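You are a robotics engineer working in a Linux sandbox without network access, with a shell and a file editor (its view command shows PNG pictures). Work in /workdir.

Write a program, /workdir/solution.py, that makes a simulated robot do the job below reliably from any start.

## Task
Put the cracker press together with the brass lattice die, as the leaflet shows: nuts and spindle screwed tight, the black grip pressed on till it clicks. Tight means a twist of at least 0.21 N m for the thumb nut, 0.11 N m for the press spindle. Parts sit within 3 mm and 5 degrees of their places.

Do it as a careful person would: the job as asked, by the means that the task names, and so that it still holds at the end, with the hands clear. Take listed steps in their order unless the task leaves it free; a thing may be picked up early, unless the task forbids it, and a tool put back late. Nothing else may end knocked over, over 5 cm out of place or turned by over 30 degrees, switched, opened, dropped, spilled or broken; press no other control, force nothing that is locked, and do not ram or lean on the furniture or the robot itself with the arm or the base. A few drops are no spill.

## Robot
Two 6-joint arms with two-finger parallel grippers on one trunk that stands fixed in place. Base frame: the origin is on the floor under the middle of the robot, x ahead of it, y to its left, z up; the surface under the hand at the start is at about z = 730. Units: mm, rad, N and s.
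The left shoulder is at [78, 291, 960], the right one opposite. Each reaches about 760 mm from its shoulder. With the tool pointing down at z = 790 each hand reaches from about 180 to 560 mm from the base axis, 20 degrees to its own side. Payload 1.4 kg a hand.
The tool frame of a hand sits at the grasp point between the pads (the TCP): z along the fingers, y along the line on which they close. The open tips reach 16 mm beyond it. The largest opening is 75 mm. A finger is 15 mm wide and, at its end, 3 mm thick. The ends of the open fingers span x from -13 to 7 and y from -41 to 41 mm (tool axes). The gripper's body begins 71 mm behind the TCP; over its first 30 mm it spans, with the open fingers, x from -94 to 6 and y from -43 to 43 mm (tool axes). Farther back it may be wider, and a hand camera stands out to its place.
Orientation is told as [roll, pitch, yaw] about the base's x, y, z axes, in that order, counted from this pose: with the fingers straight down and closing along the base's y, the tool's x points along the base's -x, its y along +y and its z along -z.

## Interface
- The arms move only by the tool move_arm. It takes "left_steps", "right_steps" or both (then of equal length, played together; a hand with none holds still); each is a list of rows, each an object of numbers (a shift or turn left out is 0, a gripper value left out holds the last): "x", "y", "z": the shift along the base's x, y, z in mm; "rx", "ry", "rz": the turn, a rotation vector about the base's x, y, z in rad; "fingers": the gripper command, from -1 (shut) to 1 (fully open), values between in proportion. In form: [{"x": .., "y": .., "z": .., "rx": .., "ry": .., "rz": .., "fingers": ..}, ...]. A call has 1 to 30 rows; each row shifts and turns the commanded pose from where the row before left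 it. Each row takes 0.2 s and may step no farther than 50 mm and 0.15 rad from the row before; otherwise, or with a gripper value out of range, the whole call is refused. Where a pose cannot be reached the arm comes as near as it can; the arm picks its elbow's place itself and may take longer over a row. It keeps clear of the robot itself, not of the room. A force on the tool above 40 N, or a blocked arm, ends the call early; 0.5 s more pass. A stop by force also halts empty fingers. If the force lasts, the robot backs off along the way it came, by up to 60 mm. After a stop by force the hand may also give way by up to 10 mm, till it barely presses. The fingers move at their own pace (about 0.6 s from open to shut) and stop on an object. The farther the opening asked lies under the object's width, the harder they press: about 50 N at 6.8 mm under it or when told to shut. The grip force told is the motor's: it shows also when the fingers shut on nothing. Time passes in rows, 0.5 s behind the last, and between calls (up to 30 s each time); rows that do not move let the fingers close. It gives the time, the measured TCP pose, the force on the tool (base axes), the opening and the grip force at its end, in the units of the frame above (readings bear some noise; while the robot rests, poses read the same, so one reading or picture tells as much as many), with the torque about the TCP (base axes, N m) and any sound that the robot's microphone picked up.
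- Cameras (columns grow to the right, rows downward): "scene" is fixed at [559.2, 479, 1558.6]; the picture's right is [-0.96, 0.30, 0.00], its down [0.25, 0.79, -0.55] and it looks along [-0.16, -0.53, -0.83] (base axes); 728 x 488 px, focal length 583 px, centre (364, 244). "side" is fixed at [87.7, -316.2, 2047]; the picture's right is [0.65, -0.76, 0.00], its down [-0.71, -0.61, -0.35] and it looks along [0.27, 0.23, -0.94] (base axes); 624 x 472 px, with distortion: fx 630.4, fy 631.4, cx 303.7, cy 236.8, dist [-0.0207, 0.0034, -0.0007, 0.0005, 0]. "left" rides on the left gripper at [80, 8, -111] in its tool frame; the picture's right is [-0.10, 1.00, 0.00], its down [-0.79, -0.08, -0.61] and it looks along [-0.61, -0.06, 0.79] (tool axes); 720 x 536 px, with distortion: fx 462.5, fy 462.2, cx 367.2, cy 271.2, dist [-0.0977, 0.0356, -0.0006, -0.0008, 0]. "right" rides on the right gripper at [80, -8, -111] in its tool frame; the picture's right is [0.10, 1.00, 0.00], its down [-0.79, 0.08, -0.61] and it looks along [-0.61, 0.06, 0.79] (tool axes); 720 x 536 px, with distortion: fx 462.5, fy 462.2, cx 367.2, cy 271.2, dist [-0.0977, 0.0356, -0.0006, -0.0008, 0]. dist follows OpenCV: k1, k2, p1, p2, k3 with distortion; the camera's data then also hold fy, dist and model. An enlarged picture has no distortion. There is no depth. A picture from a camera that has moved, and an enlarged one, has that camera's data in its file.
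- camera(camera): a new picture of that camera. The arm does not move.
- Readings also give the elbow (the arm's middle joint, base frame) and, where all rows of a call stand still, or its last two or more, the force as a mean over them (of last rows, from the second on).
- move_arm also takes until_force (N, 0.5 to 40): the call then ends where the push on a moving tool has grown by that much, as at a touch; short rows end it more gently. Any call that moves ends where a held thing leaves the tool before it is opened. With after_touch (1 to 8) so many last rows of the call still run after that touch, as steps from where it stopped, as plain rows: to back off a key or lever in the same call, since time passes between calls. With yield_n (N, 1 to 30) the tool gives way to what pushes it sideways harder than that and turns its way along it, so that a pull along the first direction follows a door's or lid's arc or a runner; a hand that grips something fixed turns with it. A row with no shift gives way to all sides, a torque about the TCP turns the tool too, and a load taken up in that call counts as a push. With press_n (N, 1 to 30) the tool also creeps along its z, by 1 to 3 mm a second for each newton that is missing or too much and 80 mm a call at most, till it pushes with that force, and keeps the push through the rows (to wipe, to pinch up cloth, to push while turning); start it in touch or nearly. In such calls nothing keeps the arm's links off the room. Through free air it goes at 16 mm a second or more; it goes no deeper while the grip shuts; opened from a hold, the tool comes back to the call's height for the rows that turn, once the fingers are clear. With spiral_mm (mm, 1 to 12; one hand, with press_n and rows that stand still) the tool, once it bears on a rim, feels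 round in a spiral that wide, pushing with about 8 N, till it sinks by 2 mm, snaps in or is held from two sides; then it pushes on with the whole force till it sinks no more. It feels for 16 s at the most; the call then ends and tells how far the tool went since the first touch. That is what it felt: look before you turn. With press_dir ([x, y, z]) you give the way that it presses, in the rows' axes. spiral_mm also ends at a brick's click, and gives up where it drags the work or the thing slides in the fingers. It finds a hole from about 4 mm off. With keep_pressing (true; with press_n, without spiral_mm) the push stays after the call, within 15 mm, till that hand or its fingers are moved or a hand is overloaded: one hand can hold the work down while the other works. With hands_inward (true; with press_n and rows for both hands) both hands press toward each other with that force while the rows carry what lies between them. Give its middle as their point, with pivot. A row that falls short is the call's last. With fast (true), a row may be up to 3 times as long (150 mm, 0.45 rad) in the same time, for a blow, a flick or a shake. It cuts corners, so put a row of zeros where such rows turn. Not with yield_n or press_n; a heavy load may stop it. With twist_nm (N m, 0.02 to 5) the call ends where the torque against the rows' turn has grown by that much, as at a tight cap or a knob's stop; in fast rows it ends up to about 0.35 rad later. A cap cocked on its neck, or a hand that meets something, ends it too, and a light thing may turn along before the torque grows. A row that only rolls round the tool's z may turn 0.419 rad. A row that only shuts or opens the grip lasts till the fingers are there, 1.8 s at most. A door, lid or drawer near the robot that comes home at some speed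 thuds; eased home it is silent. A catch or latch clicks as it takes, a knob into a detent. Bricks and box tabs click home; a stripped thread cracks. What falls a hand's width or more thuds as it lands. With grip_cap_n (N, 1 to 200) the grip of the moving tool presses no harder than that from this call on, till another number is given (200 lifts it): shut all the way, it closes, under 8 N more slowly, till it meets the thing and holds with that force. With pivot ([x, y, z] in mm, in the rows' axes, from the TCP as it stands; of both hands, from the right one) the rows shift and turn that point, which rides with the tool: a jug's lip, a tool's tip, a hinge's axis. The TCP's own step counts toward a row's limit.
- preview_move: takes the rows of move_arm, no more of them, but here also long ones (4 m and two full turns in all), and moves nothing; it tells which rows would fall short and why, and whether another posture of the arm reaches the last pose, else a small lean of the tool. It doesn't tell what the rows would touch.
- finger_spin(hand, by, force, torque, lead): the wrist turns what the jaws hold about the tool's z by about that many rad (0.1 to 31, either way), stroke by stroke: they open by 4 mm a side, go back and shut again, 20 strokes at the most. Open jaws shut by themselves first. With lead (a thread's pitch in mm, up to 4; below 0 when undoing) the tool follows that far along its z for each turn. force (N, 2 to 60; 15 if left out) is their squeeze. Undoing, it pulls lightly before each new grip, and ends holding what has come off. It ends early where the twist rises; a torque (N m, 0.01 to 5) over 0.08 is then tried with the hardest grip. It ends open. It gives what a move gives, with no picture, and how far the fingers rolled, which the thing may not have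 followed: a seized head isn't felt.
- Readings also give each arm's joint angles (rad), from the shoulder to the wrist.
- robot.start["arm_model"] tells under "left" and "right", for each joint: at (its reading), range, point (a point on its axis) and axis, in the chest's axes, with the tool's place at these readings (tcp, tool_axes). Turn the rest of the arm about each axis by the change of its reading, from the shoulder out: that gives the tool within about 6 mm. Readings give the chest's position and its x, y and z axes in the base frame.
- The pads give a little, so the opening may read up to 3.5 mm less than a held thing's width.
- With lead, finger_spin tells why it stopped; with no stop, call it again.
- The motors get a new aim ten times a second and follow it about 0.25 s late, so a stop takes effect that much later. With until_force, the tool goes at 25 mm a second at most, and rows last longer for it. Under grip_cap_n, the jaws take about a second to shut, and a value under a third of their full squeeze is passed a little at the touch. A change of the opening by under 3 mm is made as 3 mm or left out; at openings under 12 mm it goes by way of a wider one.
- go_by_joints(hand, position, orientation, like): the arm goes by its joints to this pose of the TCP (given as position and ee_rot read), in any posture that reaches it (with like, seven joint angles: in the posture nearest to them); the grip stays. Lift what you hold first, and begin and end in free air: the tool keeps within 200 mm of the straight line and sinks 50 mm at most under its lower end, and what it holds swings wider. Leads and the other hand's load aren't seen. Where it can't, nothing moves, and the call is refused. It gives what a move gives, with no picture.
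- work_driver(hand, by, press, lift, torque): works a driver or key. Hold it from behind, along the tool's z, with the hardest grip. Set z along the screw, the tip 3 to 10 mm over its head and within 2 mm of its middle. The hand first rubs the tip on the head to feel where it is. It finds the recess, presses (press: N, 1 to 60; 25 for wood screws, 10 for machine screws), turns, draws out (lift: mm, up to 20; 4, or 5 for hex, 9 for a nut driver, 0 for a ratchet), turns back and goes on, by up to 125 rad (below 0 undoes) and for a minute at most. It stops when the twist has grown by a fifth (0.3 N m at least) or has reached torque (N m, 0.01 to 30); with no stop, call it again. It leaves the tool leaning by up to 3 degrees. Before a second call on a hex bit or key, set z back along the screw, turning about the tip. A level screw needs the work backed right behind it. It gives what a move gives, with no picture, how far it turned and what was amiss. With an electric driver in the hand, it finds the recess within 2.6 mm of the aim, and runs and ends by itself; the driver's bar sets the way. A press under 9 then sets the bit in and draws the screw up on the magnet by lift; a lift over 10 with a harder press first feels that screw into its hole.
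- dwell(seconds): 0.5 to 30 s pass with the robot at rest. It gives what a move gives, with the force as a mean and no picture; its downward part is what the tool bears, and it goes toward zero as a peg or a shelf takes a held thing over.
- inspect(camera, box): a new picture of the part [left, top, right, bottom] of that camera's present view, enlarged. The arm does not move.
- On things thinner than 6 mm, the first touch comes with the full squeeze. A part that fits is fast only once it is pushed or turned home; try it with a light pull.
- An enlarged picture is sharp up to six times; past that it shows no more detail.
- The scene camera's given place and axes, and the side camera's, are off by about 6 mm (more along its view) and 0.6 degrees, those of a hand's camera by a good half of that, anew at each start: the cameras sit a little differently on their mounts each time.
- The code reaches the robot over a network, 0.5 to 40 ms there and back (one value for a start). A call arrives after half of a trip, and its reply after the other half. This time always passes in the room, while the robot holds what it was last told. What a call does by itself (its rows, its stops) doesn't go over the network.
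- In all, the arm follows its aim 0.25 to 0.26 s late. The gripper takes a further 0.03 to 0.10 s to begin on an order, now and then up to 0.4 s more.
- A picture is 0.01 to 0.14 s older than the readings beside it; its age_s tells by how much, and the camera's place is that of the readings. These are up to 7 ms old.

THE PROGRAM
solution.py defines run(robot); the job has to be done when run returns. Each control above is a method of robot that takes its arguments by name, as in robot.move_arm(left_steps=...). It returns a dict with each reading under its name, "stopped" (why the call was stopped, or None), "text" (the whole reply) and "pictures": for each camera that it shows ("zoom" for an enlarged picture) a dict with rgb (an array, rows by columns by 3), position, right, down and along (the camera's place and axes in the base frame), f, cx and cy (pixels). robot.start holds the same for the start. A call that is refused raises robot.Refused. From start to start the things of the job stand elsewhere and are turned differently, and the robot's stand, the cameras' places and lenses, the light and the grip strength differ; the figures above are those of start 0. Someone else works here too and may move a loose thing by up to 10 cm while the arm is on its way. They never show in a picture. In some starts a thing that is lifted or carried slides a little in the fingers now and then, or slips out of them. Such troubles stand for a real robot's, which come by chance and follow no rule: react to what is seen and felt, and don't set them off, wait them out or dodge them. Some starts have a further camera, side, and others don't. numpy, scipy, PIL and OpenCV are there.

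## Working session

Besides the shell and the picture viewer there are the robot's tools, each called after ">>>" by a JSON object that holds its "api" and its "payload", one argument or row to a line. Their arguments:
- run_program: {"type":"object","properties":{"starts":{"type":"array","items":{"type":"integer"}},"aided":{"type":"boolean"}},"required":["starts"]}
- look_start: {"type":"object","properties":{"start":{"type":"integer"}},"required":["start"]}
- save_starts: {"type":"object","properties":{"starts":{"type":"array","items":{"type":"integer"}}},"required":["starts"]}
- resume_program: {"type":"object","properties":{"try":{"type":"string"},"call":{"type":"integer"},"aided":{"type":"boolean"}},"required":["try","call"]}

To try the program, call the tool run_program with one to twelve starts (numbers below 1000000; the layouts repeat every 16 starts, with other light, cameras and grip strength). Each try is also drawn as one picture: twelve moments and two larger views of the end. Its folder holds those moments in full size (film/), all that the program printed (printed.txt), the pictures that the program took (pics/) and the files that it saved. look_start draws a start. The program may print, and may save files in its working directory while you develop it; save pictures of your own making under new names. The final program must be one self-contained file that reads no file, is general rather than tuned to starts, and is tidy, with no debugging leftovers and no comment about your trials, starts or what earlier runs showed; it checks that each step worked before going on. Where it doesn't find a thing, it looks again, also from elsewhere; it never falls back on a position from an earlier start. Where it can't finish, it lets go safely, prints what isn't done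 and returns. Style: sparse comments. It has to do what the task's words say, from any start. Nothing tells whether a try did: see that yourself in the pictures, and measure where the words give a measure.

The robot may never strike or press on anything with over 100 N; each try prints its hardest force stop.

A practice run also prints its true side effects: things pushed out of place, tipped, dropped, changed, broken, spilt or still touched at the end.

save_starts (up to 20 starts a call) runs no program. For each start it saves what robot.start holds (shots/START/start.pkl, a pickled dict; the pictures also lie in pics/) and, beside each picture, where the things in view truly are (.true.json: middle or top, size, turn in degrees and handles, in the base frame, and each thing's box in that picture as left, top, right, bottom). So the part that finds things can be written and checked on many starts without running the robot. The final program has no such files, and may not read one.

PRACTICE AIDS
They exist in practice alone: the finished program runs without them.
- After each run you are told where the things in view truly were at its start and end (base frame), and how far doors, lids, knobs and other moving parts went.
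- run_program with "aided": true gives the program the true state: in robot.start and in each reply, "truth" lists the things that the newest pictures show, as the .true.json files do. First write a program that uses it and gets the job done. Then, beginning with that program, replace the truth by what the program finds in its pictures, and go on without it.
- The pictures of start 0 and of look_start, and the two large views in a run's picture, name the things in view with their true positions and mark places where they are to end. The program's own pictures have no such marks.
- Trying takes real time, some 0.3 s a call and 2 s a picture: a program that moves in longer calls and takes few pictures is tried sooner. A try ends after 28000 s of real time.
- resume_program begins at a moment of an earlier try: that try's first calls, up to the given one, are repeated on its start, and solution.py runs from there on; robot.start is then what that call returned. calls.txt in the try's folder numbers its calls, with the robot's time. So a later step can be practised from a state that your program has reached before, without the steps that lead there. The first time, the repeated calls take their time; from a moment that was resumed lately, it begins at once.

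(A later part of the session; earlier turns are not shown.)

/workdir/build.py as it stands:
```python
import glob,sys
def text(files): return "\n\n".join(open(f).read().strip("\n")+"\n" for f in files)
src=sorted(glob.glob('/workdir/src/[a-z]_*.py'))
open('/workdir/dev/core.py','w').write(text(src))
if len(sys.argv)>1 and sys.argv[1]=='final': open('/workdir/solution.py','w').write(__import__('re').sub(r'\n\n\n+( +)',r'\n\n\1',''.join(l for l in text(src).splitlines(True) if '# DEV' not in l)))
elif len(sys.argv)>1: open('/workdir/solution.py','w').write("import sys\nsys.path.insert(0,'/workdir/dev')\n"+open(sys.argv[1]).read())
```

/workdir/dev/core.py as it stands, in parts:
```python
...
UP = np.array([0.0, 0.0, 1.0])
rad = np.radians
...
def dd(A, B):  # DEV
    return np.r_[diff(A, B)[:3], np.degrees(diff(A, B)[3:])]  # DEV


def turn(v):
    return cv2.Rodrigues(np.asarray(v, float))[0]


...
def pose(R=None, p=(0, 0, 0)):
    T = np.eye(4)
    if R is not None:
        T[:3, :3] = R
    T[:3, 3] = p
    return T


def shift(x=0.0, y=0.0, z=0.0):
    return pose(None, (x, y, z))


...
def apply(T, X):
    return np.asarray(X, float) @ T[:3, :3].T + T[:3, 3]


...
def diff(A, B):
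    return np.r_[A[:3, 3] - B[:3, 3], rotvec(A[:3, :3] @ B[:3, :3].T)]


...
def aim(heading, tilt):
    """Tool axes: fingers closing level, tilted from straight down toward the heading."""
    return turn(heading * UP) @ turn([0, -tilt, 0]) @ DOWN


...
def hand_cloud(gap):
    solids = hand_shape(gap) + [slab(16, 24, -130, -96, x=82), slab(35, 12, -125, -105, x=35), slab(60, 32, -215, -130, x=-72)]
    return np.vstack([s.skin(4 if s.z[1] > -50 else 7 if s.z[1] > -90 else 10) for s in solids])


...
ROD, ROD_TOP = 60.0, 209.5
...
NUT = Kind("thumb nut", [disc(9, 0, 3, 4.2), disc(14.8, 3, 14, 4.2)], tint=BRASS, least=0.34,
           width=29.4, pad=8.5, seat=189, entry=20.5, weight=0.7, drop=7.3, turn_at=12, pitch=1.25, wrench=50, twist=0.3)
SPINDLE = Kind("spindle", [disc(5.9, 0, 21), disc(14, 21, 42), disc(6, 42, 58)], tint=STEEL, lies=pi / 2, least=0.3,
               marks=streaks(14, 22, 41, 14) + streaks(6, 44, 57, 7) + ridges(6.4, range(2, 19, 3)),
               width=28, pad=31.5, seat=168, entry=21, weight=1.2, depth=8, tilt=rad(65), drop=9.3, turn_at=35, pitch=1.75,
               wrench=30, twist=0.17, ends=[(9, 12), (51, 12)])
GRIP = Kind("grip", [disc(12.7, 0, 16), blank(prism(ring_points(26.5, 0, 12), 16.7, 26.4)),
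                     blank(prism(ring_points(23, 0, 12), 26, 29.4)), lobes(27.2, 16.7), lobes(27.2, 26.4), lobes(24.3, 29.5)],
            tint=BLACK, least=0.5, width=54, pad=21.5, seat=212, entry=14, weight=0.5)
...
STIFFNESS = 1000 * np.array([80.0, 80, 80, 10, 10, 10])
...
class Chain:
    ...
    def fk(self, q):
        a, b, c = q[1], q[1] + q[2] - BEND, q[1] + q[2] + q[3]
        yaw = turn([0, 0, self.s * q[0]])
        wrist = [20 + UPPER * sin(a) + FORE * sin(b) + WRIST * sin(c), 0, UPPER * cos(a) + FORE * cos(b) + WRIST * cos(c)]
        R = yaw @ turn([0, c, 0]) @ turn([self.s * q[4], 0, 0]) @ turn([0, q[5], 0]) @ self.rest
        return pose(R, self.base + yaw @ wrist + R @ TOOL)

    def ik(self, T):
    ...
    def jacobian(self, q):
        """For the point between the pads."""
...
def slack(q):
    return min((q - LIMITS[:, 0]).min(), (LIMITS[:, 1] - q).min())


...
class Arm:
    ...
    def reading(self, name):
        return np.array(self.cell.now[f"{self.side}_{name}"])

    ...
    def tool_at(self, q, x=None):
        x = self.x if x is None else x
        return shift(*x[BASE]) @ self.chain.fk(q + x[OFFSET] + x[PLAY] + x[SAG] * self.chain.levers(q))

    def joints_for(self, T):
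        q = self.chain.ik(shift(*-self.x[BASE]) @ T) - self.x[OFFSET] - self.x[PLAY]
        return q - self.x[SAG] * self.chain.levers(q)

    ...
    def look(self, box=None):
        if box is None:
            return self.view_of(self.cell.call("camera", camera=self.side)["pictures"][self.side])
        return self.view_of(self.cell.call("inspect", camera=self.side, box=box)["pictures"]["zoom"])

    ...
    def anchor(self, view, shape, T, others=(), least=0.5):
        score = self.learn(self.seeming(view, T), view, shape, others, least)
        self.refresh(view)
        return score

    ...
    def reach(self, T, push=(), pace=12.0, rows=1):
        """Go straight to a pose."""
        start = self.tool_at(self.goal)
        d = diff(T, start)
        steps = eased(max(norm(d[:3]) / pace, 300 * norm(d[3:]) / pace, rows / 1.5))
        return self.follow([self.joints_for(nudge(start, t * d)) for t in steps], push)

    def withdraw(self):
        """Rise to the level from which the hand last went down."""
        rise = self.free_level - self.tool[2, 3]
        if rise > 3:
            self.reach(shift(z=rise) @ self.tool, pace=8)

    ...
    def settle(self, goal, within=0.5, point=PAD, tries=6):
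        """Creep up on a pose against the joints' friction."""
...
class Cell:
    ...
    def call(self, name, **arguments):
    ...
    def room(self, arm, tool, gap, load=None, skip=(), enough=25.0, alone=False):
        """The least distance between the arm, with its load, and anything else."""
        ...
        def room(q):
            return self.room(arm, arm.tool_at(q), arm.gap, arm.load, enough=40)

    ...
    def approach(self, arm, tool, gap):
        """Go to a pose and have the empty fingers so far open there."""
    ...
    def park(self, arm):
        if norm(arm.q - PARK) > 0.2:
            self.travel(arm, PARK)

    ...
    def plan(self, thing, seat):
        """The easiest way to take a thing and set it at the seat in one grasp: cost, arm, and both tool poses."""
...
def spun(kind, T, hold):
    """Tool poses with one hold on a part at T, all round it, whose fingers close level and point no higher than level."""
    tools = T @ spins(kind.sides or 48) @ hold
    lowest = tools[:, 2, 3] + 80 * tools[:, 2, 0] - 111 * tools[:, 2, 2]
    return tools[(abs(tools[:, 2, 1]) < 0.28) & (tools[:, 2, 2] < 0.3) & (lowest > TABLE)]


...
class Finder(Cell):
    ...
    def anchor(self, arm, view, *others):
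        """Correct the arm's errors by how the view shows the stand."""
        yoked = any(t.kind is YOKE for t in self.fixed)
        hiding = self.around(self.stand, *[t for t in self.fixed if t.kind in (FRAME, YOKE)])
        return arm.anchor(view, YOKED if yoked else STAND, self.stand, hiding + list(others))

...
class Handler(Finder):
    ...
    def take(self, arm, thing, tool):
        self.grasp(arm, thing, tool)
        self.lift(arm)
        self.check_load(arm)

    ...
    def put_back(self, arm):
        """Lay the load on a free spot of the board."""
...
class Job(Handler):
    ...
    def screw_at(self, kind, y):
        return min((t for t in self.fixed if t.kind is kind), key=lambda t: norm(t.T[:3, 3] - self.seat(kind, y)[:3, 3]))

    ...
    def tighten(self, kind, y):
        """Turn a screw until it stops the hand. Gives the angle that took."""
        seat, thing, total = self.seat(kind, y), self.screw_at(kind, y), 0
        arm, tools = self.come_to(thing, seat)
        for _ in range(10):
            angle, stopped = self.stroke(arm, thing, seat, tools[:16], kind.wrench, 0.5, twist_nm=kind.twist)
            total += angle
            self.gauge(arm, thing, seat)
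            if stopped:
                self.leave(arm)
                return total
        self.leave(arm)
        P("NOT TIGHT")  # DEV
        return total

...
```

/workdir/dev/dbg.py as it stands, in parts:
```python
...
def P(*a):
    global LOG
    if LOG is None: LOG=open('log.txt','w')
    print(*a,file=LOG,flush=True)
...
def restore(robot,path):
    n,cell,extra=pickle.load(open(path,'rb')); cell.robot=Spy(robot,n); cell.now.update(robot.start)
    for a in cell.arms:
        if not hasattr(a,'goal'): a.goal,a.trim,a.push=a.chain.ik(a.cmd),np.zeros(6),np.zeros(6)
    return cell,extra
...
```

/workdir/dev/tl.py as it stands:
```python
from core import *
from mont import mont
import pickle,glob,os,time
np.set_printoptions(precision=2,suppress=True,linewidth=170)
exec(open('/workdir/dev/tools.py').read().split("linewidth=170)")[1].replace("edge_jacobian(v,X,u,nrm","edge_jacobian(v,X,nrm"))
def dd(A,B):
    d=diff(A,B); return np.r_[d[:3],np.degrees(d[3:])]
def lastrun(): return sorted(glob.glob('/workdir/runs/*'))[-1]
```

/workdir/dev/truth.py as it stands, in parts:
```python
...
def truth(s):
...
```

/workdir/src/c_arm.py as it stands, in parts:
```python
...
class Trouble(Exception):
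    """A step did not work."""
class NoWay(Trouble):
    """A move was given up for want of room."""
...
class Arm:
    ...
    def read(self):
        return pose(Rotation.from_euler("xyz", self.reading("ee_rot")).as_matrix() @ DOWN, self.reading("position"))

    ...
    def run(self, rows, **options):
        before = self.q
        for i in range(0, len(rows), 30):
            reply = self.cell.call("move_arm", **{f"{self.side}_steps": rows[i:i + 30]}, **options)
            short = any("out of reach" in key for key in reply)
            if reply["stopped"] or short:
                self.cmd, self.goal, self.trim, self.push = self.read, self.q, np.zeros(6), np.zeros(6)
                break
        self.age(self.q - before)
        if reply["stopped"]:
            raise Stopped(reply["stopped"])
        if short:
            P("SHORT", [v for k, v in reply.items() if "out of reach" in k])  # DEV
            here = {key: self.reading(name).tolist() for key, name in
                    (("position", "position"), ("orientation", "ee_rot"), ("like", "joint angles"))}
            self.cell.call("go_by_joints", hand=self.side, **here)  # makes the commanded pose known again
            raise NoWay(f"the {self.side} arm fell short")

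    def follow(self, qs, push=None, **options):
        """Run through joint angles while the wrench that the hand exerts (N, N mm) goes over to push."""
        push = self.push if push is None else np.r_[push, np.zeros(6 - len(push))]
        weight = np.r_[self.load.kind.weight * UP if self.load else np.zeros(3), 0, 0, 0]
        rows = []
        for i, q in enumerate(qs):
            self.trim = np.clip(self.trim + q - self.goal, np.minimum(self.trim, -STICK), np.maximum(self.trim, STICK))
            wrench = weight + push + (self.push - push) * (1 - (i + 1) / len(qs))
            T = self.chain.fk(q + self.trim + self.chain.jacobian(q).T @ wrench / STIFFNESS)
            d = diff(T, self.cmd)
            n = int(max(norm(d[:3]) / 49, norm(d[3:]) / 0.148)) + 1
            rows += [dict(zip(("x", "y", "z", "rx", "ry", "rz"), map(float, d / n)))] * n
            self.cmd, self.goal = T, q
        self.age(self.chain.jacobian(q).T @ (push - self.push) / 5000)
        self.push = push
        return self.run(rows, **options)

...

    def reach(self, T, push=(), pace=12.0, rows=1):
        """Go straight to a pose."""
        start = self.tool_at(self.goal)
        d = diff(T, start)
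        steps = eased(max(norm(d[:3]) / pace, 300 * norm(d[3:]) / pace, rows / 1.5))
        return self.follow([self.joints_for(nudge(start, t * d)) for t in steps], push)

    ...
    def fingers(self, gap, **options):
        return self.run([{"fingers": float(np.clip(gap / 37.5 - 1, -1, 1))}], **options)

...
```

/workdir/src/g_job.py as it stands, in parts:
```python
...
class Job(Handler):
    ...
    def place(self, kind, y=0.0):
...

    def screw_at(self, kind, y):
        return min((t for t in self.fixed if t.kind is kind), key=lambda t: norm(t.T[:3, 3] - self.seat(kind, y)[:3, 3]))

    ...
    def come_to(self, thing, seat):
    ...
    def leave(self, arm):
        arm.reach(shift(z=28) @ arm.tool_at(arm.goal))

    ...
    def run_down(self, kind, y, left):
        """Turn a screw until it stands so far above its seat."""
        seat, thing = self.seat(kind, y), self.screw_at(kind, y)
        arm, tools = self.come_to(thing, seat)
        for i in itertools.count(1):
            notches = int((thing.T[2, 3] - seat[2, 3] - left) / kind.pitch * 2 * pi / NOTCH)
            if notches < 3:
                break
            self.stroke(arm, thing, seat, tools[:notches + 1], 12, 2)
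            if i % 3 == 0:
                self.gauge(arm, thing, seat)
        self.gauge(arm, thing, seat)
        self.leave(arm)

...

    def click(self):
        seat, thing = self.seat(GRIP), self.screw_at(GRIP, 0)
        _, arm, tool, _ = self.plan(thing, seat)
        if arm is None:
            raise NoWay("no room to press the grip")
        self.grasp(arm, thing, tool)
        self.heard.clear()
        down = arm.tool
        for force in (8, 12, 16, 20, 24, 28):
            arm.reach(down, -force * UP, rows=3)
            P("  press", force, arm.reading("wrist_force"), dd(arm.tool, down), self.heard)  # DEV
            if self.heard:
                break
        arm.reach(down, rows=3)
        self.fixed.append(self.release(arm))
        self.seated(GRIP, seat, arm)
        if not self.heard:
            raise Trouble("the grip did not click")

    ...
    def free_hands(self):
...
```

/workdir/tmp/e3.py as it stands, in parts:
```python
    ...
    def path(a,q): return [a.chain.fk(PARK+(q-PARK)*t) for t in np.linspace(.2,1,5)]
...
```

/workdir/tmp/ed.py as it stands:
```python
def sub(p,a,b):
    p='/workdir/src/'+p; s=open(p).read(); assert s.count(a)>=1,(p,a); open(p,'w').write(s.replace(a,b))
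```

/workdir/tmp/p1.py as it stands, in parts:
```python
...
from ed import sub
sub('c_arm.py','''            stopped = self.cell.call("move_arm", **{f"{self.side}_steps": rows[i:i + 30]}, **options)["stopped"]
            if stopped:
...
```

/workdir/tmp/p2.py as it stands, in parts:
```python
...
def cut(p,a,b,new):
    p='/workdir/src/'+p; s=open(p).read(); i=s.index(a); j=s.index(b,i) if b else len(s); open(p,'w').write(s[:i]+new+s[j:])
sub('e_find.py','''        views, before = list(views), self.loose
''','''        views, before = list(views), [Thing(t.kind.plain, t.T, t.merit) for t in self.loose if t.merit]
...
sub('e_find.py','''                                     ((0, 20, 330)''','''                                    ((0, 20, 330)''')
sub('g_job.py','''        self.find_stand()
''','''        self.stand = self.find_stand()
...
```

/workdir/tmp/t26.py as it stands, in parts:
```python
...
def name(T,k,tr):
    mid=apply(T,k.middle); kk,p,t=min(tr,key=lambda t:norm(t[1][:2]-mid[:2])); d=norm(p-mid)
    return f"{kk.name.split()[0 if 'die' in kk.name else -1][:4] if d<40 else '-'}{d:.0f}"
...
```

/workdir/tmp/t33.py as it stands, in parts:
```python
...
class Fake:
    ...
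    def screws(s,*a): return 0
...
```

```bash
cd /workdir; cut -c1-260 runs/032_start46/log.txt
```

```text
[array([  0.17,  35.  , -23.  , 121.82]), array([  0.17,  35.  ,  90.  , 124.03]), array([  0.19,  40.  , -23.  , 129.48]), array([  0.19,  40.  ,  90.  , 131.58]), array([  0.19,  25.  ,   7.  , 121.11]), array([  0.19,  25.  ,  60.  , 121.99])]
  seen grip 0.62 [ 3.6   1.1   0.54  0.06 -0.11 -4.27]
  at [ 0.11  0.22  0.04  0.02 -0.39 -0.11]
  seen grip 0.7 [ 0.55 -2.91  0.25 -0.16  0.22 -0.57]
  at [ 0.61 -1.28 -4.32 -0.42  0.43 -0.08]
  gap grip 51.5 55.9
4 [-4.2 -4.  -0.4] moved [-0.12 -0.1  -2.51 -0.06  0.45] err 20 0.07 [-0.    0.01  0.04  0.01 -0.01 -0.  ] [] [484.0, -25.0, 969.0] [485.0, -25.0, 847.0]
8 [-2.9 -2.3  5.4] moved [-0.82 -0.01 -3.75 -0.12  0.79] err 39 0.13 [-0.    0.03  0.05  0.04 -0.03 -0.  ] [] [484.0, -25.0, 969.0] [485.0, -25.0, 847.0]
12 [ 3.9  3.8 14. ] moved [-1.14  0.39 -4.96 -0.06  1.04] err 58 0.19 [-0.    0.06  0.06  0.07 -0.05 -0.  ] [] [484.0, -25.0, 969.0] [485.0, -25.0, 847.0]
14 [ 0.6  2.6 14.7] moved [-1.89  0.37 -5.77 -0.29  0.98] err 66 0.23 [-0.    0.07  0.07  0.08 -0.06 -0.01] [] [484.0, -25.0, 969.0] [485.0, -25.0, 847.0]
16 [-5.6 -4.9 10.9] moved [-2.11 -0.32 -6.74 -0.37  1.15] err 75 0.26 [-0.    0.08  0.07  0.09 -0.07 -0.  ] [] [484.0, -25.0, 969.0] [485.0, -25.0, 847.0]
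18 [-3.7 -4.2 13.2] moved [-2.59  0.07 -7.23 -0.38  1.15] err 83 0.29 [-0.    0.1   0.07  0.11 -0.08 -0.01] [] [484.0, -25.0, 969.0] [485.0, -25.0, 847.0]
20 [ 1.1  0.8 19. ] moved [-2.99  0.17 -7.92 -0.35  1.2 ] err 92 0.33 [-0.01  0.11  0.08  0.13 -0.09 -0.01] [] [484.0, -25.0, 969.0] [485.0, -25.0, 847.0]
22 [-3.9 -3.4 17.6] moved [-2.79  0.56 -8.26 -0.49  1.5 ] err 101 0.36 [-0.01  0.11  0.1   0.13 -0.1  -0.01] [] [484.0, -25.0, 969.0] [485.0, -25.0, 847.0]
24 [-1.7 -1.  19.6] moved [ -3.59  -0.14 -10.28  -0.73   1.66] err 108 0.39 [-0.01  0.13  0.1   0.14 -0.11 -0.01] [] [484.0, -25.0, 969.0] [485.0, -25.0, 847.0]
26 [ 0.   1.5 23.3] moved [ -3.69  -0.23 -10.77  -0.68   1.76] err 116 0.42 [-0.    0.14  0.1   0.16 -0.12 -0.01] [] [484.0, -25.0, 969.0] [485.0, -25.0, 847.0]
28 [-4.9 -5.  20.3] moved [ -4.36   1.63 -15.    -0.78   2.17] err 122 0.45 [-0.01  0.14  0.11  0.17 -0.13 -0.01] ['snap'] [485.0, -25.0, 968.0] [485.0, -25.0, 847.0]
30 [-1.1 -2.7 22.2] moved [ -3.69   1.05 -17.44  -0.93   2.42] err 129 0.48 [-0.01  0.15  0.12  0.19 -0.14 -0.01] [] [485.0, -25.0, 968.0] [485.0, -25.0, 847.0]
32 [ 2.4  2.6 28.2] moved [ -4.18   1.54 -17.97  -0.8    2.36] err 137 0.52 [-0.01  0.17  0.12  0.2  -0.15 -0.01] [] [485.0, -25.0, 968.0] [485.0, -25.0, 847.0]
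   STOP 813 move_arm stopped in row 2 (right hand): the arm was blocked; the commanded pose is now the measured one
X stopped in row 2 (right hand): the arm was blocked; the commanded pose is now the measured one
{'name': 'hand grip', 'centre': [485.0, -25.0, 968.0], 'size': [54.0, 54.0, 30.0], 'yaw': 23.0, 'tilt': 0, 'foot_top_z': [953.0, 983.0]} [('yoke', 925.0, 0), (938.0, -116.0, 0), (938.0, -26.0, 0), ('sp', 938.0, 174.0, 0)]
  seen grip 0.65 [-4.01  0.77 -2.06 -0.19  0.38 -1.29]
  at [-1.4  -1.65 -1.   -0.47  0.16  0.25]
  seen grip 0.64 [ 0.26 -0.09 -0.47  0.1   0.07 -0.13]
  at [ 0.51 -0.48 -1.12 -0.41 -0.08  0.17]
  gap grip 52.2 56.0
8 [-5.1 -3.2  7. ] moved [-1.05 -0.33 -2.87 -0.24  0.46] err 43 0.15 [-0.02  0.03  0.03  0.09 -0.02  0.01] [] [485.0, -25.0, 968.0] [485.0, -25.0, 847.0]
14 [-2.7 -0.8 14. ] moved [-2.81 -0.98 -5.68 -0.59  1.04] err 83 0.29 [-0.02  0.06  0.05  0.17 -0.02  0.01] [] [485.0, -25.0, 968.0] [485.0, -25.0, 847.0]
16 [-2.6 -1.2 17.7] moved [-3.03 -0.51 -6.39 -0.72  1.37] err 96 0.33 [-0.02  0.07  0.07  0.19 -0.02  0.01] [] [485.0, -25.0, 968.0] [485.0, -25.0, 847.0]
17 [-4.4 -2.2 16. ] moved [-3.23 -0.89 -6.91 -0.57  1.4 ] err 102 0.36 [-0.02  0.08  0.07  0.21 -0.02  0.01] [] [485.0, -25.0, 968.0] [485.0, -25.0, 847.0]
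18 [-3.7 -2.8 16.5] moved [-3.73 -0.43 -7.06 -0.85  1.42] err 109 0.38 [-0.02  0.08  0.08  0.22 -0.02  0.01] [] [485.0, -25.0, 968.0] [485.0, -25.0, 847.0]
19 [-2.3 -0.8 17.9] moved [-4.55 -0.63 -8.81 -0.8   1.66] err 114 0.41 [-0.02  0.09  0.08  0.24 -0.02  0.01] [] [485.0, -25.0, 968.0] [485.0, -25.0, 847.0]
20 [-3.1 -1.6 19.4] moved [-4.77 -1.14 -9.63 -0.96  1.89] err 119 0.43 [-0.02  0.09  0.08  0.25 -0.02  0.01] [] [485.0, -25.0, 968.0] [485.0, -25.0, 847.0]
   STOP 839 move_arm stopped in row 2 (right hand): the arm was blocked; the commanded pose is now the measured one
X stopped in row 2 (right hand): the arm was blocked; the commanded pose is now the measured one
{'name': 'hand grip', 'centre': [485.0, -25.0, 968.0], 'size': [54.0, 54.0, 30.0], 'yaw': 23.0, 'tilt': 0, 'foot_top_z': [953.0, 983.0]} [('yoke', 925.0, 0), (938.0, -116.0, 0), (938.0, -26.0, 0), ('sp', 938.0, 174.0, 0)]
```

```bash
cd /workdir && cat > tmp/e4.py <<'E'
import os; os.environ['OPENBLAS_NUM_THREADS']='1'
from dbg import *
import traceback
np.set_printoptions(precision=2,suppress=True,linewidth=200)
def cands(j,arm,thing):
    top=apply(thing.T,29.4*UP); c=[]; tipc=hand_cloud(0); tipc=tipc[tipc[:,2]>0]
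    for h in range(-120,121,10):
      for t in range(10,66,5):
        for roll in range(-90,91,30):
            R=aim(rad(h),rad(t))@turn(rad(roll)*UP); X=tipc@R.T; low=X[X[:,2]<X[:,2].min()+.3].mean(0); T=pose(R,top-low)
            q=arm.joints_for(T)
            if slack(q)<.03: continue
            d=arm.chain.jacobian(q).T@np.r_[0,0,-30,0,0,0]/STIFFNESS; e=diff(arm.chain.fk(q+d),arm.chain.fk(q))
            if min(slack(q+d),slack(arm.joints_for(shift(z=20)@T)))>.03: c.append((max(abs(d).max()/.25,norm(e[:3])/140,norm(e[3:])/.53),h,t,roll,T))
    c.sort(key=lambda x:x[0]); return [x for x in c if j.room(arm,x[4],0,skip=[thing],alone=True)>6]
def log(j,arm,down,F):
    e=diff(arm.cmd,arm.read); t=j.robot.truth
    P(F,arm.reading('wrist_force'),'moved',dd(arm.tool,down)[:5],'err',round(norm(e[:3])),round(norm(e[3:]),2),arm.chain.ik(arm.cmd)-arm.q,j.heard,t['hand grip']['centre'],t['press stand']['centre']); j.heard.clear()
def go(j,arm,T):
    j.approach(arm,shift(z=20)@T,0); P('anchor',j.anchor(arm,arm.look())); arm.reach(shift(z=4)@T); arm.settle(shift(z=4)@T,1,tries=3); arm.reach(T,-3*UP,rows=3); arm.look(); log(j,arm,T,3)
def run(robot):
    cv2.setNumThreads(1); j,_=restore(robot,'/workdir/runs/029_start46/ck_17.pkl')
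    try:
        arm=j.arms[1]; thing=j.screw_at(GRIP,0); c=cands(j,arm,thing); P([np.round(x[:4],2) for x in c[:5]])
        T=c[0][4]; go(j,arm,T)
        try:
            for F in (8,14,18,20,22,24,26,28,30,32,34,36,38,40): arm.reach(T,-F*UP,rows=2); log(j,arm,T,F)
            arm.reach(T,rows=4)
        except Trouble as e: P('X',e)
        arm.withdraw()
        T=next(x for x in c if x[0]>1.3 and x[3]==0)[4]; go(j,arm,T)
        try:
            arm.reach(T,-18*UP,rows=4); log(j,arm,T,18)
            q=arm.goal; D=diff(arm.chain.fk(q+arm.chain.jacobian(q).T@np.r_[0,0,-30,0,0,0]/STIFFNESS),arm.cmd); P(D); D[2]=0
            rows=[dict(zip('x y z rx ry rz'.split(),map(float,D/10)))]*10+[{}]*5
            r=j.call('move_arm',right_steps=rows,press_n=28,press_dir=[0,0,-1]); P(r['text'][:900])
            r=j.call('move_arm',right_steps=[{'z':30}]*5)
        except Trouble as e: P('X',e)
    except Exception: P(traceback.format_exc())
E
python3 build.py tmp/e4.py
```

```text
(no output)
```

>>> {"api": "resume_program", "payload": {
  "try": "029_start46",
  "call": 788,
  "aided": true
}}

```text
start 46: the program ran to its end; ended at 1528 s after 34 calls; force stops 0; side effects: none; picture: runs/033_start46/film.png
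truly, at the start (base frame, mm): lattice die middle [439.0, 222.0, 759.0], turned -124.0 degrees; sealing ring middle [359.0, 57.0, 746.0], turned -16.0 degrees; press barrel middle [539.0, 142.0, 782.0], turned 180.0 degrees; piston middle [465.0, 125.0, 767.0], turned -90.0 degrees; barrel collar middle [549.0, 258.0, 749.0], turned 175.0 degrees; press yoke middle [314.0, -73.0, 748.0], turned -77.0 degrees; thumb nut middle [392.0, -346.0, 744.0], turned 173.0 degrees; thumb nut middle [385.0, -112.0, 749.0], turned -17.0 degrees; press spindle middle [552.0, -323.0, 756.0], turned -51.0 degrees; hand grip middle [503.0, -243.0, 757.0], turned 3.0 degrees; star die middle [350.0, 215.0, 759.0], turned -90.0 degrees; press stand middle [485.0, -25.0, 847.0], turned -90.0 degrees
truly, at the end (base frame, mm): lattice die middle [484.0, -25.0, 823.0], turned -124.0 degrees; sealing ring middle [484.0, -24.0, 826.0], turned -72.0 degrees; press barrel middle [484.0, -25.0, 870.0], turned 135.0 degrees; barrel collar middle [483.0, -24.0, 911.0], turned 146.0 degrees; press yoke middle [485.0, -25.0, 925.0], turned -90.0 degrees; thumb nut middle [485.0, -85.0, 938.0], turned -26.0 degrees; thumb nut middle [486.0, 35.0, 938.0], turned -116.0 degrees; press spindle middle [485.0, -25.0, 938.0], turned 174.0 degrees; hand grip middle [485.0, -25.0, 968.0], turned 24.0 degrees; press stand middle [485.0, -25.0, 847.0], turned -90.0 degrees; plywood work board middle [570.0, -25.0, 747.0], turned -90.0 degrees; star die middle [350.0, 215.0, 759.0], turned -90.0 degrees; leaflet middle [734.0, -25.0, 875.0], turned -90.0 degrees
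```

```bash
cd /workdir; cut -c1-260 runs/033_start46/log.txt
```

```text
[array([ 1.03, 50.  , 25.  , 30.  ]), array([  1.03, -10.  ,  30.  ,   0.  ]), array([ 1.03, 70.  , 30.  , 30.  ]), array([  1.03, -20.  ,  35.  ,   0.  ]), array([  1.03, -20.  ,  40.  , -30.  ])]
anchor 0.6640406847000122
3 [4.  1.5 5.5] moved [-0.41  1.13  1.23  0.18  0.05] err 16 0.05 [ 0.    0.01  0.03  0.01  0.01 -0.  ] [] [484.0, -25.0, 969.0] [485.0, -25.0, 847.0]
8 [5.3 1.8 9.8] moved [-0.54  0.89 -0.28 -0.08  0.07] err 41 0.14 [ 0.    0.04  0.04  0.05  0.02 -0.  ] [] [484.0, -25.0, 969.0] [485.0, -25.0, 847.0]
14 [-4.9 -2.8  9.4] moved [-2.4   0.54 -2.7  -0.38  0.62] err 68 0.24 [ 0.    0.08  0.06  0.1   0.04 -0.01] [] [484.0, -25.0, 969.0] [485.0, -25.0, 847.0]
18 [ 3.6  1.8 17.3] moved [-2.96  0.18 -3.55 -0.65  0.58] err 86 0.31 [-0.    0.11  0.07  0.13  0.05 -0.02] [] [484.0, -25.0, 969.0] [485.0, -25.0, 847.0]
20 [-3.4 -1.7 17.3] moved [-2.37 -0.64 -4.29 -0.82  0.77] err 94 0.34 [ 0.    0.11  0.08  0.14  0.06 -0.02] [] [484.0, -25.0, 969.0] [485.0, -25.0, 847.0]
22 [-3.8 -2.9 16.4] moved [-2.86 -1.26 -6.91 -1.01  1.  ] err 101 0.37 [ 0.    0.13  0.08  0.16  0.06 -0.02] ['snap'] [484.0, -25.0, 968.0] [485.0, -25.0, 847.0]
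24 [-0.6  1.7 21.4] moved [-2.85 -1.38 -8.1  -1.06  0.99] err 109 0.41 [ 0.    0.14  0.08  0.18  0.07 -0.02] [] [484.0, -25.0, 968.0] [485.0, -25.0, 847.0]
26 [-6.  -2.8 19.8] moved [-3.14 -1.02 -8.65 -1.22  1.11] err 117 0.44 [-0.    0.15  0.09  0.19  0.07 -0.03] [] [484.0, -25.0, 968.0] [485.0, -25.0, 847.0]
28 [-2.9 -0.9 22.3] moved [ -2.57  -2.01 -11.04  -1.44   1.46] err 124 0.47 [ 0.    0.16  0.1   0.2   0.08 -0.03] [] [484.0, -25.0, 968.0] [485.0, -25.0, 847.0]
30 [ 0.5  0.3 25.5] moved [ -2.56  -1.43 -13.99  -1.51   1.68] err 130 0.5 [ 0.    0.16  0.1   0.22  0.09 -0.03] [] [484.0, -25.0, 968.0] [485.0, -25.0, 847.0]
32 [-4.4 -2.  24.3] moved [ -3.24  -0.69 -14.62  -1.79   1.82] err 138 0.53 [-0.    0.17  0.12  0.23  0.09 -0.03] [] [484.0, -25.0, 968.0] [485.0, -25.0, 847.0]
   STOP 808 move_arm stopped in row 2 (right hand): the arm was blocked (hand on something outside); the commanded pose is now the measured one
X stopped in row 2 (right hand): the arm was blocked (hand on something outside); the commanded pose is now the measured one
anchor 0.479422003030777
3 [5.4 1.5 7.8] moved [ 4.33 -1.24 -1.18  0.33 -3.11] err 26 0.13 [-0.01  0.08 -0.06  0.12 -0.01 -0.01] [] [485.0, -25.0, 968.0] [485.0, -25.0, 847.0]
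18 [-3.8 -0.1 19.5] moved [ 5.83 -1.23 -8.23 -0.39 -1.91] err 112 0.42 [-0.01  0.14  0.02  0.24  0.15 -0.01] [] [485.0, -25.0, 968.0] [485.0, -25.0, 847.0]
[-36.78 -30.34 -45.08  -0.22   0.15  -0.02]
time_s: 1526.2
left_position: [305.1, 418.9, 1020.3]
left_ee_rot: [0.014, -0.295, 0.457]
left_wrist_force: [0.3, -0.1, -0.7]
left_mean force: [-0.03, -0.02, 0.11]
left_torque: [-0.01, 0.02, 0.01]
left_finger_gap: 43.7
left_gripper_force: 0.1
left_joint angles: [-0.442, -0.093, 0.0, 1.744, 1.196, 1.59, 0.014]
left_elbow: [55.9, 298.1, 1222.7]
right_position: [474.0, -40.2, 988.8]
right_ee_rot: [-0.059, -1.0, 1.604]
right_wrist_force: [0.6, -0.7, 29.6]
right_mean force: [0.64, -0.19, 29.53]
right_torque: [0.25, 0.13, 0.07]
right_finger_gap: 0.0
right_gripper_force: 38.8
right_joint angles: [0.339, 0.487, 0.0, 1.377, 0.756, 0.672, -0.976]
right_elbow: [195.0, -251.8, 1193.0]
right joints allow a turn about the tool's z of: [3.142, -1.047]
chest position: [-0.3, 0.0, 959.9]
chest axes: [[1.0, 0.0, 0.0005], [0.0, 1.0, 0.0], [-0.0005, 0.0, 1.0]]
stops so far: 1
```

```bash
cd /workdir && cat > tmp/p3.py <<'E'
exec(open('/workdir/tmp/p2.py').read().split("sub('e_find.py'")[0])
cut('c_arm.py','''            here = {key''','''            raise NoWay(f"the {self.side} arm fell''','''            self.resync()
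''')
sub('c_arm.py','''    def follow(self''','''    def resync(self):
        """Command the pose that is read, when the robot has shifted the commanded one by itself."""
        self.cmd, self.goal, self.trim, self.push = self.read, self.q, np.zeros(6), np.zeros(6)
        self.cell.call("go_by_joints", hand=self.side, position=self.reading("position").tolist(),
                       orientation=self.reading("ee_rot").tolist(), like=self.reading("joint angles").tolist())

    def follow(self''')
sub('c_arm.py','pace=12.0, rows=1):','pace=12.0, rows=1, **options):')
sub('c_arm.py','for t in steps], push)','for t in steps], push, **options)')
cut('g_job.py','    def click','    # ----','''    def pressing_pose(self, thing):
        """The arm and the tool pose that bear on a part's top with the least give."""
        ways = []
        for arm, tilt in itertools.product(self.arms, rad(np.arange(15, 66, 5))):
            for tool in spun(thing.kind, thing.T, shift(z=thing.kind.height) @ pose(aim(0, tilt)) @ shift(-5, 0, -16)):
                q = arm.joints_for(tool)
                give = arm.chain.jacobian(q)[2] * -38 / STIFFNESS
                if min(slack(q), slack(q + give), slack(arm.joints_for(shift(z=30) @ tool))) > 0.03:
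                    ways.append((abs(give).max(), arm, tool))
        for _, arm, tool in sorted(ways, key=lambda w: w[0]):
            if self.room(arm, tool, 0, skip=[thing], alone=True) > 10:
                return arm, tool
        raise NoWay(f"no room to press the {thing.kind.name}")

    def click(self):
        """Press on the grip with shut fingers, harder and harder, until it is heard to snap home."""
        arm, tool = self.pressing_pose(self.mounted(GRIP))
        self.approach(arm, shift(z=20) @ tool, 0)
        if self.anchor(arm, arm.look()) < 0.35:
            raise Trouble("the stand is not where it was")
        arm.reach(shift(z=4) @ tool)
        arm.settle(shift(z=4) @ tool, 1.0, tries=3)
        arm.reach(tool, -3 * UP, rows=3)
        self.heard = [sound for sound in self.heard if "snap" in sound]
        try:
            for force in (8, 13, 18, 22, 26, 30, 30):
                arm.reach(tool, -1.2 * force * UP, rows=6, press_n=force, press_dir=[0, 0, -1])
                P("  press", force, arm.reading("wrist_force"), dd(arm.tool, tool), self.heard)  # DEV
                if self.heard or norm(diff(arm.tool, tool)[:2]) > 12:
                    break
            arm.reach(tool, rows=6)
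        except Trouble:
            if not self.heard:
                raise
        finally:
            arm.reach(shift(z=30) @ tool, pace=8)
            arm.resync()
        if not self.heard:
            raise Trouble("the grip did not click")

''')
sub('g_job.py','def screw_at(self, kind, y):','def mounted(self, kind, y=0.0):')
sub('g_job.py','self.screw_at(','self.mounted(')
E
python3 tmp/p3.py; cat > tmp/e4.py <<'E'
import os; os.environ['OPENBLAS_NUM_THREADS']='1'
from dbg import *
import traceback,dbg
np.set_printoptions(precision=2,suppress=True,linewidth=200)
def curve(j,kind,y,caps,back):
    seat,thing=j.seat(kind,y),j.mounted(kind,y); thing.T=seat.copy(); arm,tools=j.come_to(thing,seat); tools=tools[:16]
    qs=[arm.joints_for(T) for T in tools]; mid=[q for a,b in zip(qs,qs[1:]) for q in (a,(a+b)/2)]+[qs[-1]]
    def one(cap,path,**o):
        arm.follow([path[0]]*2,()); arm.fingers(0,grip_cap_n=cap); g=arm.reading('gripper_force'); tz=[]
        try:
            for i in range(1,31,10): arm.follow(path[i:i+10],-.5*UP,**o); tz.append(arm.reading('torque')[2])
        except Stopped: tz.append(9)
        k=int(np.argmin(norm(np.array(path)-arm.q,axis=1))); arm.fingers(kind.width+14); arm.follow(path[k::-4]+[path[0]],()); arm.look()
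        s=j.robot.screws(0); P(kind.name,cap,g,np.array(tz),k,s[-1 if kind is SPINDLE else 1 if y>0 else 2][:2],j.heard); j.heard.clear()
    arm.follow(mid[::4],())
    for _ in range(back): one(50 if kind is NUT else 35,mid[::-1])
    arm.follow(mid[::-4],())
    for cap in caps: one(cap,mid)
    j.leave(arm)
def run(robot):
    cv2.setNumThreads(1); j,_=restore(robot,'/workdir/runs/029_start46/ck_17.pkl')
    try:
        thing=j.mounted(GRIP); _,arm,tool,_=j.plan(thing,j.seat(GRIP)); j.take(arm,thing,tool); j.put_back(arm)
        curve(j,SPINDLE,0,[4,4,4,8,8,12,12,16,16,20,20,25,25,30,30,40,40,60,60,60],3)
        curve(j,NUT,-ROD,[4,4,4,8,8,12,12,16,16,20,20,25,25,30,30,40,40,60,60,60],3)
        j.place(GRIP); j.click(); j.free_hands()
    except Exception: P(traceback.format_exc())
E
python3 build.py tmp/e4.py
```

```text
(no output)
```

>>> {"api": "resume_program", "payload": {
  "try": "029_start46",
  "call": 788,
  "aided": true
}}

```text
start 46: the program ran to its end; ended at 2260 s after 473 calls; force stops 0; side effects: none; picture: runs/034_start46/film.png
truly, at the start (base frame, mm): lattice die middle [439.0, 222.0, 759.0], turned -124.0 degrees; sealing ring middle [359.0, 57.0, 746.0], turned -16.0 degrees; press barrel middle [539.0, 142.0, 782.0], turned 180.0 degrees; piston middle [465.0, 125.0, 767.0], turned -90.0 degrees; barrel collar middle [549.0, 258.0, 749.0], turned 175.0 degrees; press yoke middle [314.0, -73.0, 748.0], turned -77.0 degrees; thumb nut middle [392.0, -346.0, 744.0], turned 173.0 degrees; thumb nut middle [385.0, -112.0, 749.0], turned -17.0 degrees; press spindle middle [552.0, -323.0, 756.0], turned -51.0 degrees; hand grip middle [503.0, -243.0, 757.0], turned 3.0 degrees; star die middle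 [350.0, 215.0, 759.0], turned -90.0 degrees; press stand middle [485.0, -25.0, 847.0], turned -90.0 degrees
truly, at the end (base frame, mm): lattice die middle [484.0, -25.0, 823.0], turned -124.0 degrees; sealing ring middle [484.0, -24.0, 826.0], turned -72.0 degrees; press barrel middle [483.0, -25.0, 870.0], turned 135.0 degrees; barrel collar middle [483.0, -23.0, 911.0], turned 145.0 degrees; press yoke middle [484.0, -25.0, 925.0], turned -91.0 degrees; thumb nut middle [486.0, 35.0, 938.0], turned -114.0 degrees; star die middle [350.0, 215.0, 759.0], turned -90.0 degrees; orange t-shirt middle [560.0, -478.0, 752.0], its own corners (two of the hem, then the upper outer ends) [[583.0, -529.0, 733.0], [554.0, -474.0, 732.0], [622.0, -446.0, 731.0], [445.0, -522.0, 731.0]], the middle of its top edge [525.0, -433.0, 732.0], 22% lying open
```

```bash
cd /workdir; grep -v -E "^  (seen|at|load|gap)|^    err" runs/034_start46/log.txt | cut -c1-200
```

```text
sweep right 33 50.00000000000001
  gauge spindle 0.56 0.66 [0.24 0.32 1.49] count 0.0 [('yoke', 925.0, 0), (938.0, -116.0, 0), (938.0, -26.0, 0), ('sp', 938.0, 174.0, 0)]
spindle 35 33.1 [-0.12 -0.09  0.08] 30 ('sp', 938.0) []
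spindle 35 33.4 [-0.05 -0.09 -0.04] 30 ('sp', 938.0) []
spindle 35 32.9 [-0.05 -0.04 -0.06] 30 ('sp', 939.0) []
spindle 4 3.4 [0.06 0.07 0.03] 30 ('sp', 939.0) []
spindle 4 6.6 [0.04 0.13 0.01] 30 ('sp', 938.0) []
spindle 4 6.6 [ 0.08 -0.07  0.11] 30 ('sp', 938.0) []
spindle 8 7.1 [0.11 0.07 0.17] 30 ('sp', 938.0) []
spindle 8 11.3 [0.11 0.03 0.12] 30 ('sp', 938.0) []
spindle 12 8.9 [0.18 0.12 0.18] 30 ('sp', 938.0) []
spindle 12 15.7 [0.2  0.1  0.29] 30 ('sp', 938.0) []
spindle 16 14.7 [0.18 0.26 0.32] 30 ('sp', 938.0) []
spindle 16 15.6 [0.22 0.35 0.27] 29 ('sp', 938.0) []
spindle 20 16.7 [0.22 0.3  0.3 ] 30 ('sp', 938.0) []
spindle 20 16.7 [0.27 0.28 0.22] 30 ('sp', 938.0) []
spindle 25 21.9 [0.36 0.32 0.3 ] 29 ('sp', 938.0) []
spindle 25 20.8 [0.29 0.33 0.35] 29 ('sp', 938.0) []
spindle 30 25.7 [0.29 0.35 0.45] 29 ('sp', 938.0) []
spindle 30 25.7 [0.25 0.33 0.39] 30 ('sp', 938.0) []
spindle 40 33.4 [0.3  0.37 0.42] 29 ('sp', 938.0) []
spindle 40 33.5 [0.33 0.52 0.59] 29 ('sp', 938.0) []
spindle 60 55.5 [0.48 0.91 0.73] 29 ('sp', 938.0) []
spindle 60 55.7 [0.72 1.05 0.7 ] 29 ('sp', 938.0) []
spindle 60 56.2 [0.63 0.74 0.76] 29 ('sp', 938.0) []
sweep right 31 57.00000000000001
  gauge thumb nut 0.58 0.61 [0.29 0.17 0.06] count 0.0 [('yoke', 925.0, 0), (938.0, -114.0, 0), (938.0, -26.0, 0), ('sp', 938.0, 174.0, 0)]
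thumb nut 50 48.7 [-0.32 -0.04 -0.43] 30 (938.0, -23.0) []
thumb nut 50 47.4 [-0.33 -0.05 -0.24] 30 (938.0, -20.0) []
thumb nut 50 48.0 [-0.33 -0.06 -0.67] 30 (938.0, -17.0) []
thumb nut 4 6.5 [0.13 0.11 0.19] 30 (938.0, -17.0) []
thumb nut 4 6.9 [0.1  0.07 0.15] 30 (938.0, -17.0) []
thumb nut 4 6.8 [0.05 0.07 0.16] 30 (938.0, -17.0) []
thumb nut 8 10.1 [0.13 0.11 0.2 ] 30 (938.0, -17.0) []
thumb nut 8 6.0 [0.12 0.05 0.18] 30 (938.0, -17.0) []
thumb nut 12 14.6 [0.21 0.07 0.24] 29 (938.0, -17.0) []
thumb nut 12 15.3 [0.16 0.13 0.2 ] 29 (938.0, -17.0) []
thumb nut 16 14.9 [0.22 0.13 0.14] 29 (938.0, -17.0) []
thumb nut 16 14.9 [0.16 0.05 0.2 ] 29 (938.0, -17.0) []
thumb nut 20 17.4 [0.24 0.01 0.33] 29 (938.0, -17.0) []
thumb nut 20 16.8 [0.33 0.09 0.28] 29 (938.0, -17.0) []
thumb nut 25 22.2 [0.26 0.11 0.29] 29 (938.0, -18.0) []
thumb nut 25 22.0 [0.25 0.15 0.41] 29 (938.0, -18.0) []
thumb nut 30 26.7 [0.37 0.08 0.36] 29 (938.0, -19.0) []
thumb nut 30 26.8 [0.29 0.05 0.49] 29 (938.0, -19.0) []
thumb nut 40 33.8 [0.3  0.18 0.38] 29 (938.0, -20.0) []
thumb nut 40 33.3 [0.29 0.17 0.43] 29 (938.0, -20.0) []
thumb nut 60 55.7 [0.3  0.24 0.57] 28 (938.0, -22.0) []
thumb nut 60 55.8 [0.39 0.3  0.57] 28 (938.0, -23.0) []
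thumb nut 60 55.5 [0.36 0.33 0.54] 29 (938.0, -25.0) []
examine grip 0.87 [-152, -6, 15, 0] gone []
plan grip right 0.6 [29.88 30.  ]
  seated grip 0.53 [ 0.14  0.64 -0.84 -0.29  0.34 -8.53]
  press 8 [-1.4 -1.2 10.5] [-0.33 -0.92 -1.1   0.21 -0.45 -0.09] []
  press 13 [ 1.   2.  19.2] [-1.66 -1.16 -3.59 -0.19 -0.4  -0.01] []
  press 18 [ 1.   2.7 25.7] [-3.24 -1.19 -7.77 -0.78  0.29  0.19] ['snap']
```

```bash
cd /workdir && cat > tmp/e4.py <<'E'
import os; os.environ['OPENBLAS_NUM_THREADS']='1'
from dbg import *
import traceback,dbg
np.set_printoptions(precision=2,suppress=True,linewidth=200)
def curve(j,kind,y,plan):
    seat,thing=j.seat(kind,y),j.mounted(kind,y); thing.T=seat.copy(); arm,tools=j.come_to(thing,seat); tools=tools[:16]; last=None
    for cap,way,dz,depth,o in plan:
        qs=[arm.joints_for(shift(z=dz)@T@shift(z=depth)) for T in tools]; path=([q for a,b in zip(qs,qs[1:]) for q in (a,(a+b)/2)]+[qs[-1]])[::way]
        if last is not None and last!=way or last is None and way<0: arm.follow(path[::-4],())
        last=way; arm.follow([path[0]]*2,()); e=dd(arm.tool,arm.tool_at(path[0]))[:3]; arm.fingers(0,grip_cap_n=cap); g=arm.reading('gripper_force'); gap=arm.gap; s=''
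        try: arm.follow(path[1:],-.5*UP,**o)
        except Stopped: s='STOP'
        tz=arm.reading('torque')[2]; F=arm.reading('wrist_force'); g2=arm.gap
        k=int(np.argmin(norm(np.array(path)-arm.q,axis=1))); arm.fingers(kind.width+14); arm.follow(path[k::-4]+[path[0]],()); arm.look()
        t=j.robot.screws(0); t=t[-1][2] if kind is SPINDLE else t[1 if y>0 else 2][1]
        P(kind.name[-3:],way,dz,depth,o.get('twist_nm'),'g',g,gap,g2,'tz',tz,F,e,k,s,'yaw',t,j.robot.truth['press yoke']['yaw'],j.heard); j.heard.clear()
    j.leave(arm); j.park(arm)
def run(robot):
    cv2.setNumThreads(1); j,_=restore(robot,'/workdir/runs/029_start46/ck_17.pkl')
    try:
        thing=j.mounted(GRIP); _,arm,tool,_=j.plan(thing,j.seat(GRIP)); j.take(arm,thing,tool); j.put_back(arm)
        curve(j,NUT,-ROD,[(200,1,dz,d,{}) for dz,d in ((0,0),(-3,0),(0,6))]+[(200,1,0,0,dict(twist_nm=t)) for t in (.4,.5,.7)]+[(200,-1,dz,d,{}) for dz,d in ((0,0),(-3,0),(0,6))])
        curve(j,NUT,ROD,[(200,1,0,0,{})]+[(200,-1,dz,d,{}) for dz,d in ((0,0),(-3,0),(0,6))]+[(c,1,0,0,{}) for c in (4,4,8,12,16,20,25,30,35,40,50,200,200)])
        curve(j,SPINDLE,0,[(40,-1,0,0,{})]*3+[(c,1,0,0,{}) for c in (2,2,2,4,6,8,12,16,20,30,200)])
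    except Exception: P(traceback.format_exc())
E
python3 build.py tmp/e4.py
```

```text
(no output)
```

>>> {"api": "resume_program", "payload": {
  "try": "029_start46",
  "call": 788,
  "aided": true
}}

```text
start 46: the program ran to its end; ended at 2056 s after 285 calls; force stops 0; side effects: none; picture: runs/035_start46/film.png
truly, at the start (base frame, mm): lattice die middle [439.0, 222.0, 759.0], turned -124.0 degrees; sealing ring middle [359.0, 57.0, 746.0], turned -16.0 degrees; press barrel middle [539.0, 142.0, 782.0], turned 180.0 degrees; piston middle [465.0, 125.0, 767.0], turned -90.0 degrees; barrel collar middle [549.0, 258.0, 749.0], turned 175.0 degrees; press yoke middle [314.0, -73.0, 748.0], turned -77.0 degrees; thumb nut middle [392.0, -346.0, 744.0], turned 173.0 degrees; thumb nut middle [385.0, -112.0, 749.0], turned -17.0 degrees; press spindle middle [552.0, -323.0, 756.0], turned -51.0 degrees; hand grip middle [503.0, -243.0, 757.0], turned 3.0 degrees; star die middle [350.0, 215.0, 759.0], turned -90.0 degrees; press stand middle [485.0, -25.0, 847.0], turned -90.0 degrees
truly, at the end (base frame, mm): lattice die middle [484.0, -25.0, 823.0], turned -124.0 degrees; sealing ring middle [485.0, -24.0, 826.0], turned -72.0 degrees; press barrel middle [484.0, -25.0, 870.0], turned 135.0 degrees; barrel collar middle [483.0, -23.0, 911.0], turned 145.0 degrees; press yoke middle [485.0, -25.0, 925.0], turned -91.0 degrees; thumb nut middle [485.0, -85.0, 938.0], turned -56.0 degrees; thumb nut middle [486.0, 35.0, 938.0], turned -172.0 degrees; press spindle middle [485.0, -25.0, 938.0], turned 174.0 degrees; hand grip middle [333.0, -31.0, 757.0], turned 36.0 degrees; star die middle [350.0, 215.0, 759.0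], turned -90.0 degrees; orange t-shirt middle [560.0, -478.0, 752.0], its own corners (two of the hem, then the upper outer ends) [[583.0, -529.0, 733.0], [554.0, -474.0, 732.0], [622.0, -446.0, 731.0], [445.0, -522.0, 731.0]], the middle of its top edge [525.0, -433.0, 732.0], 22% lying open
```

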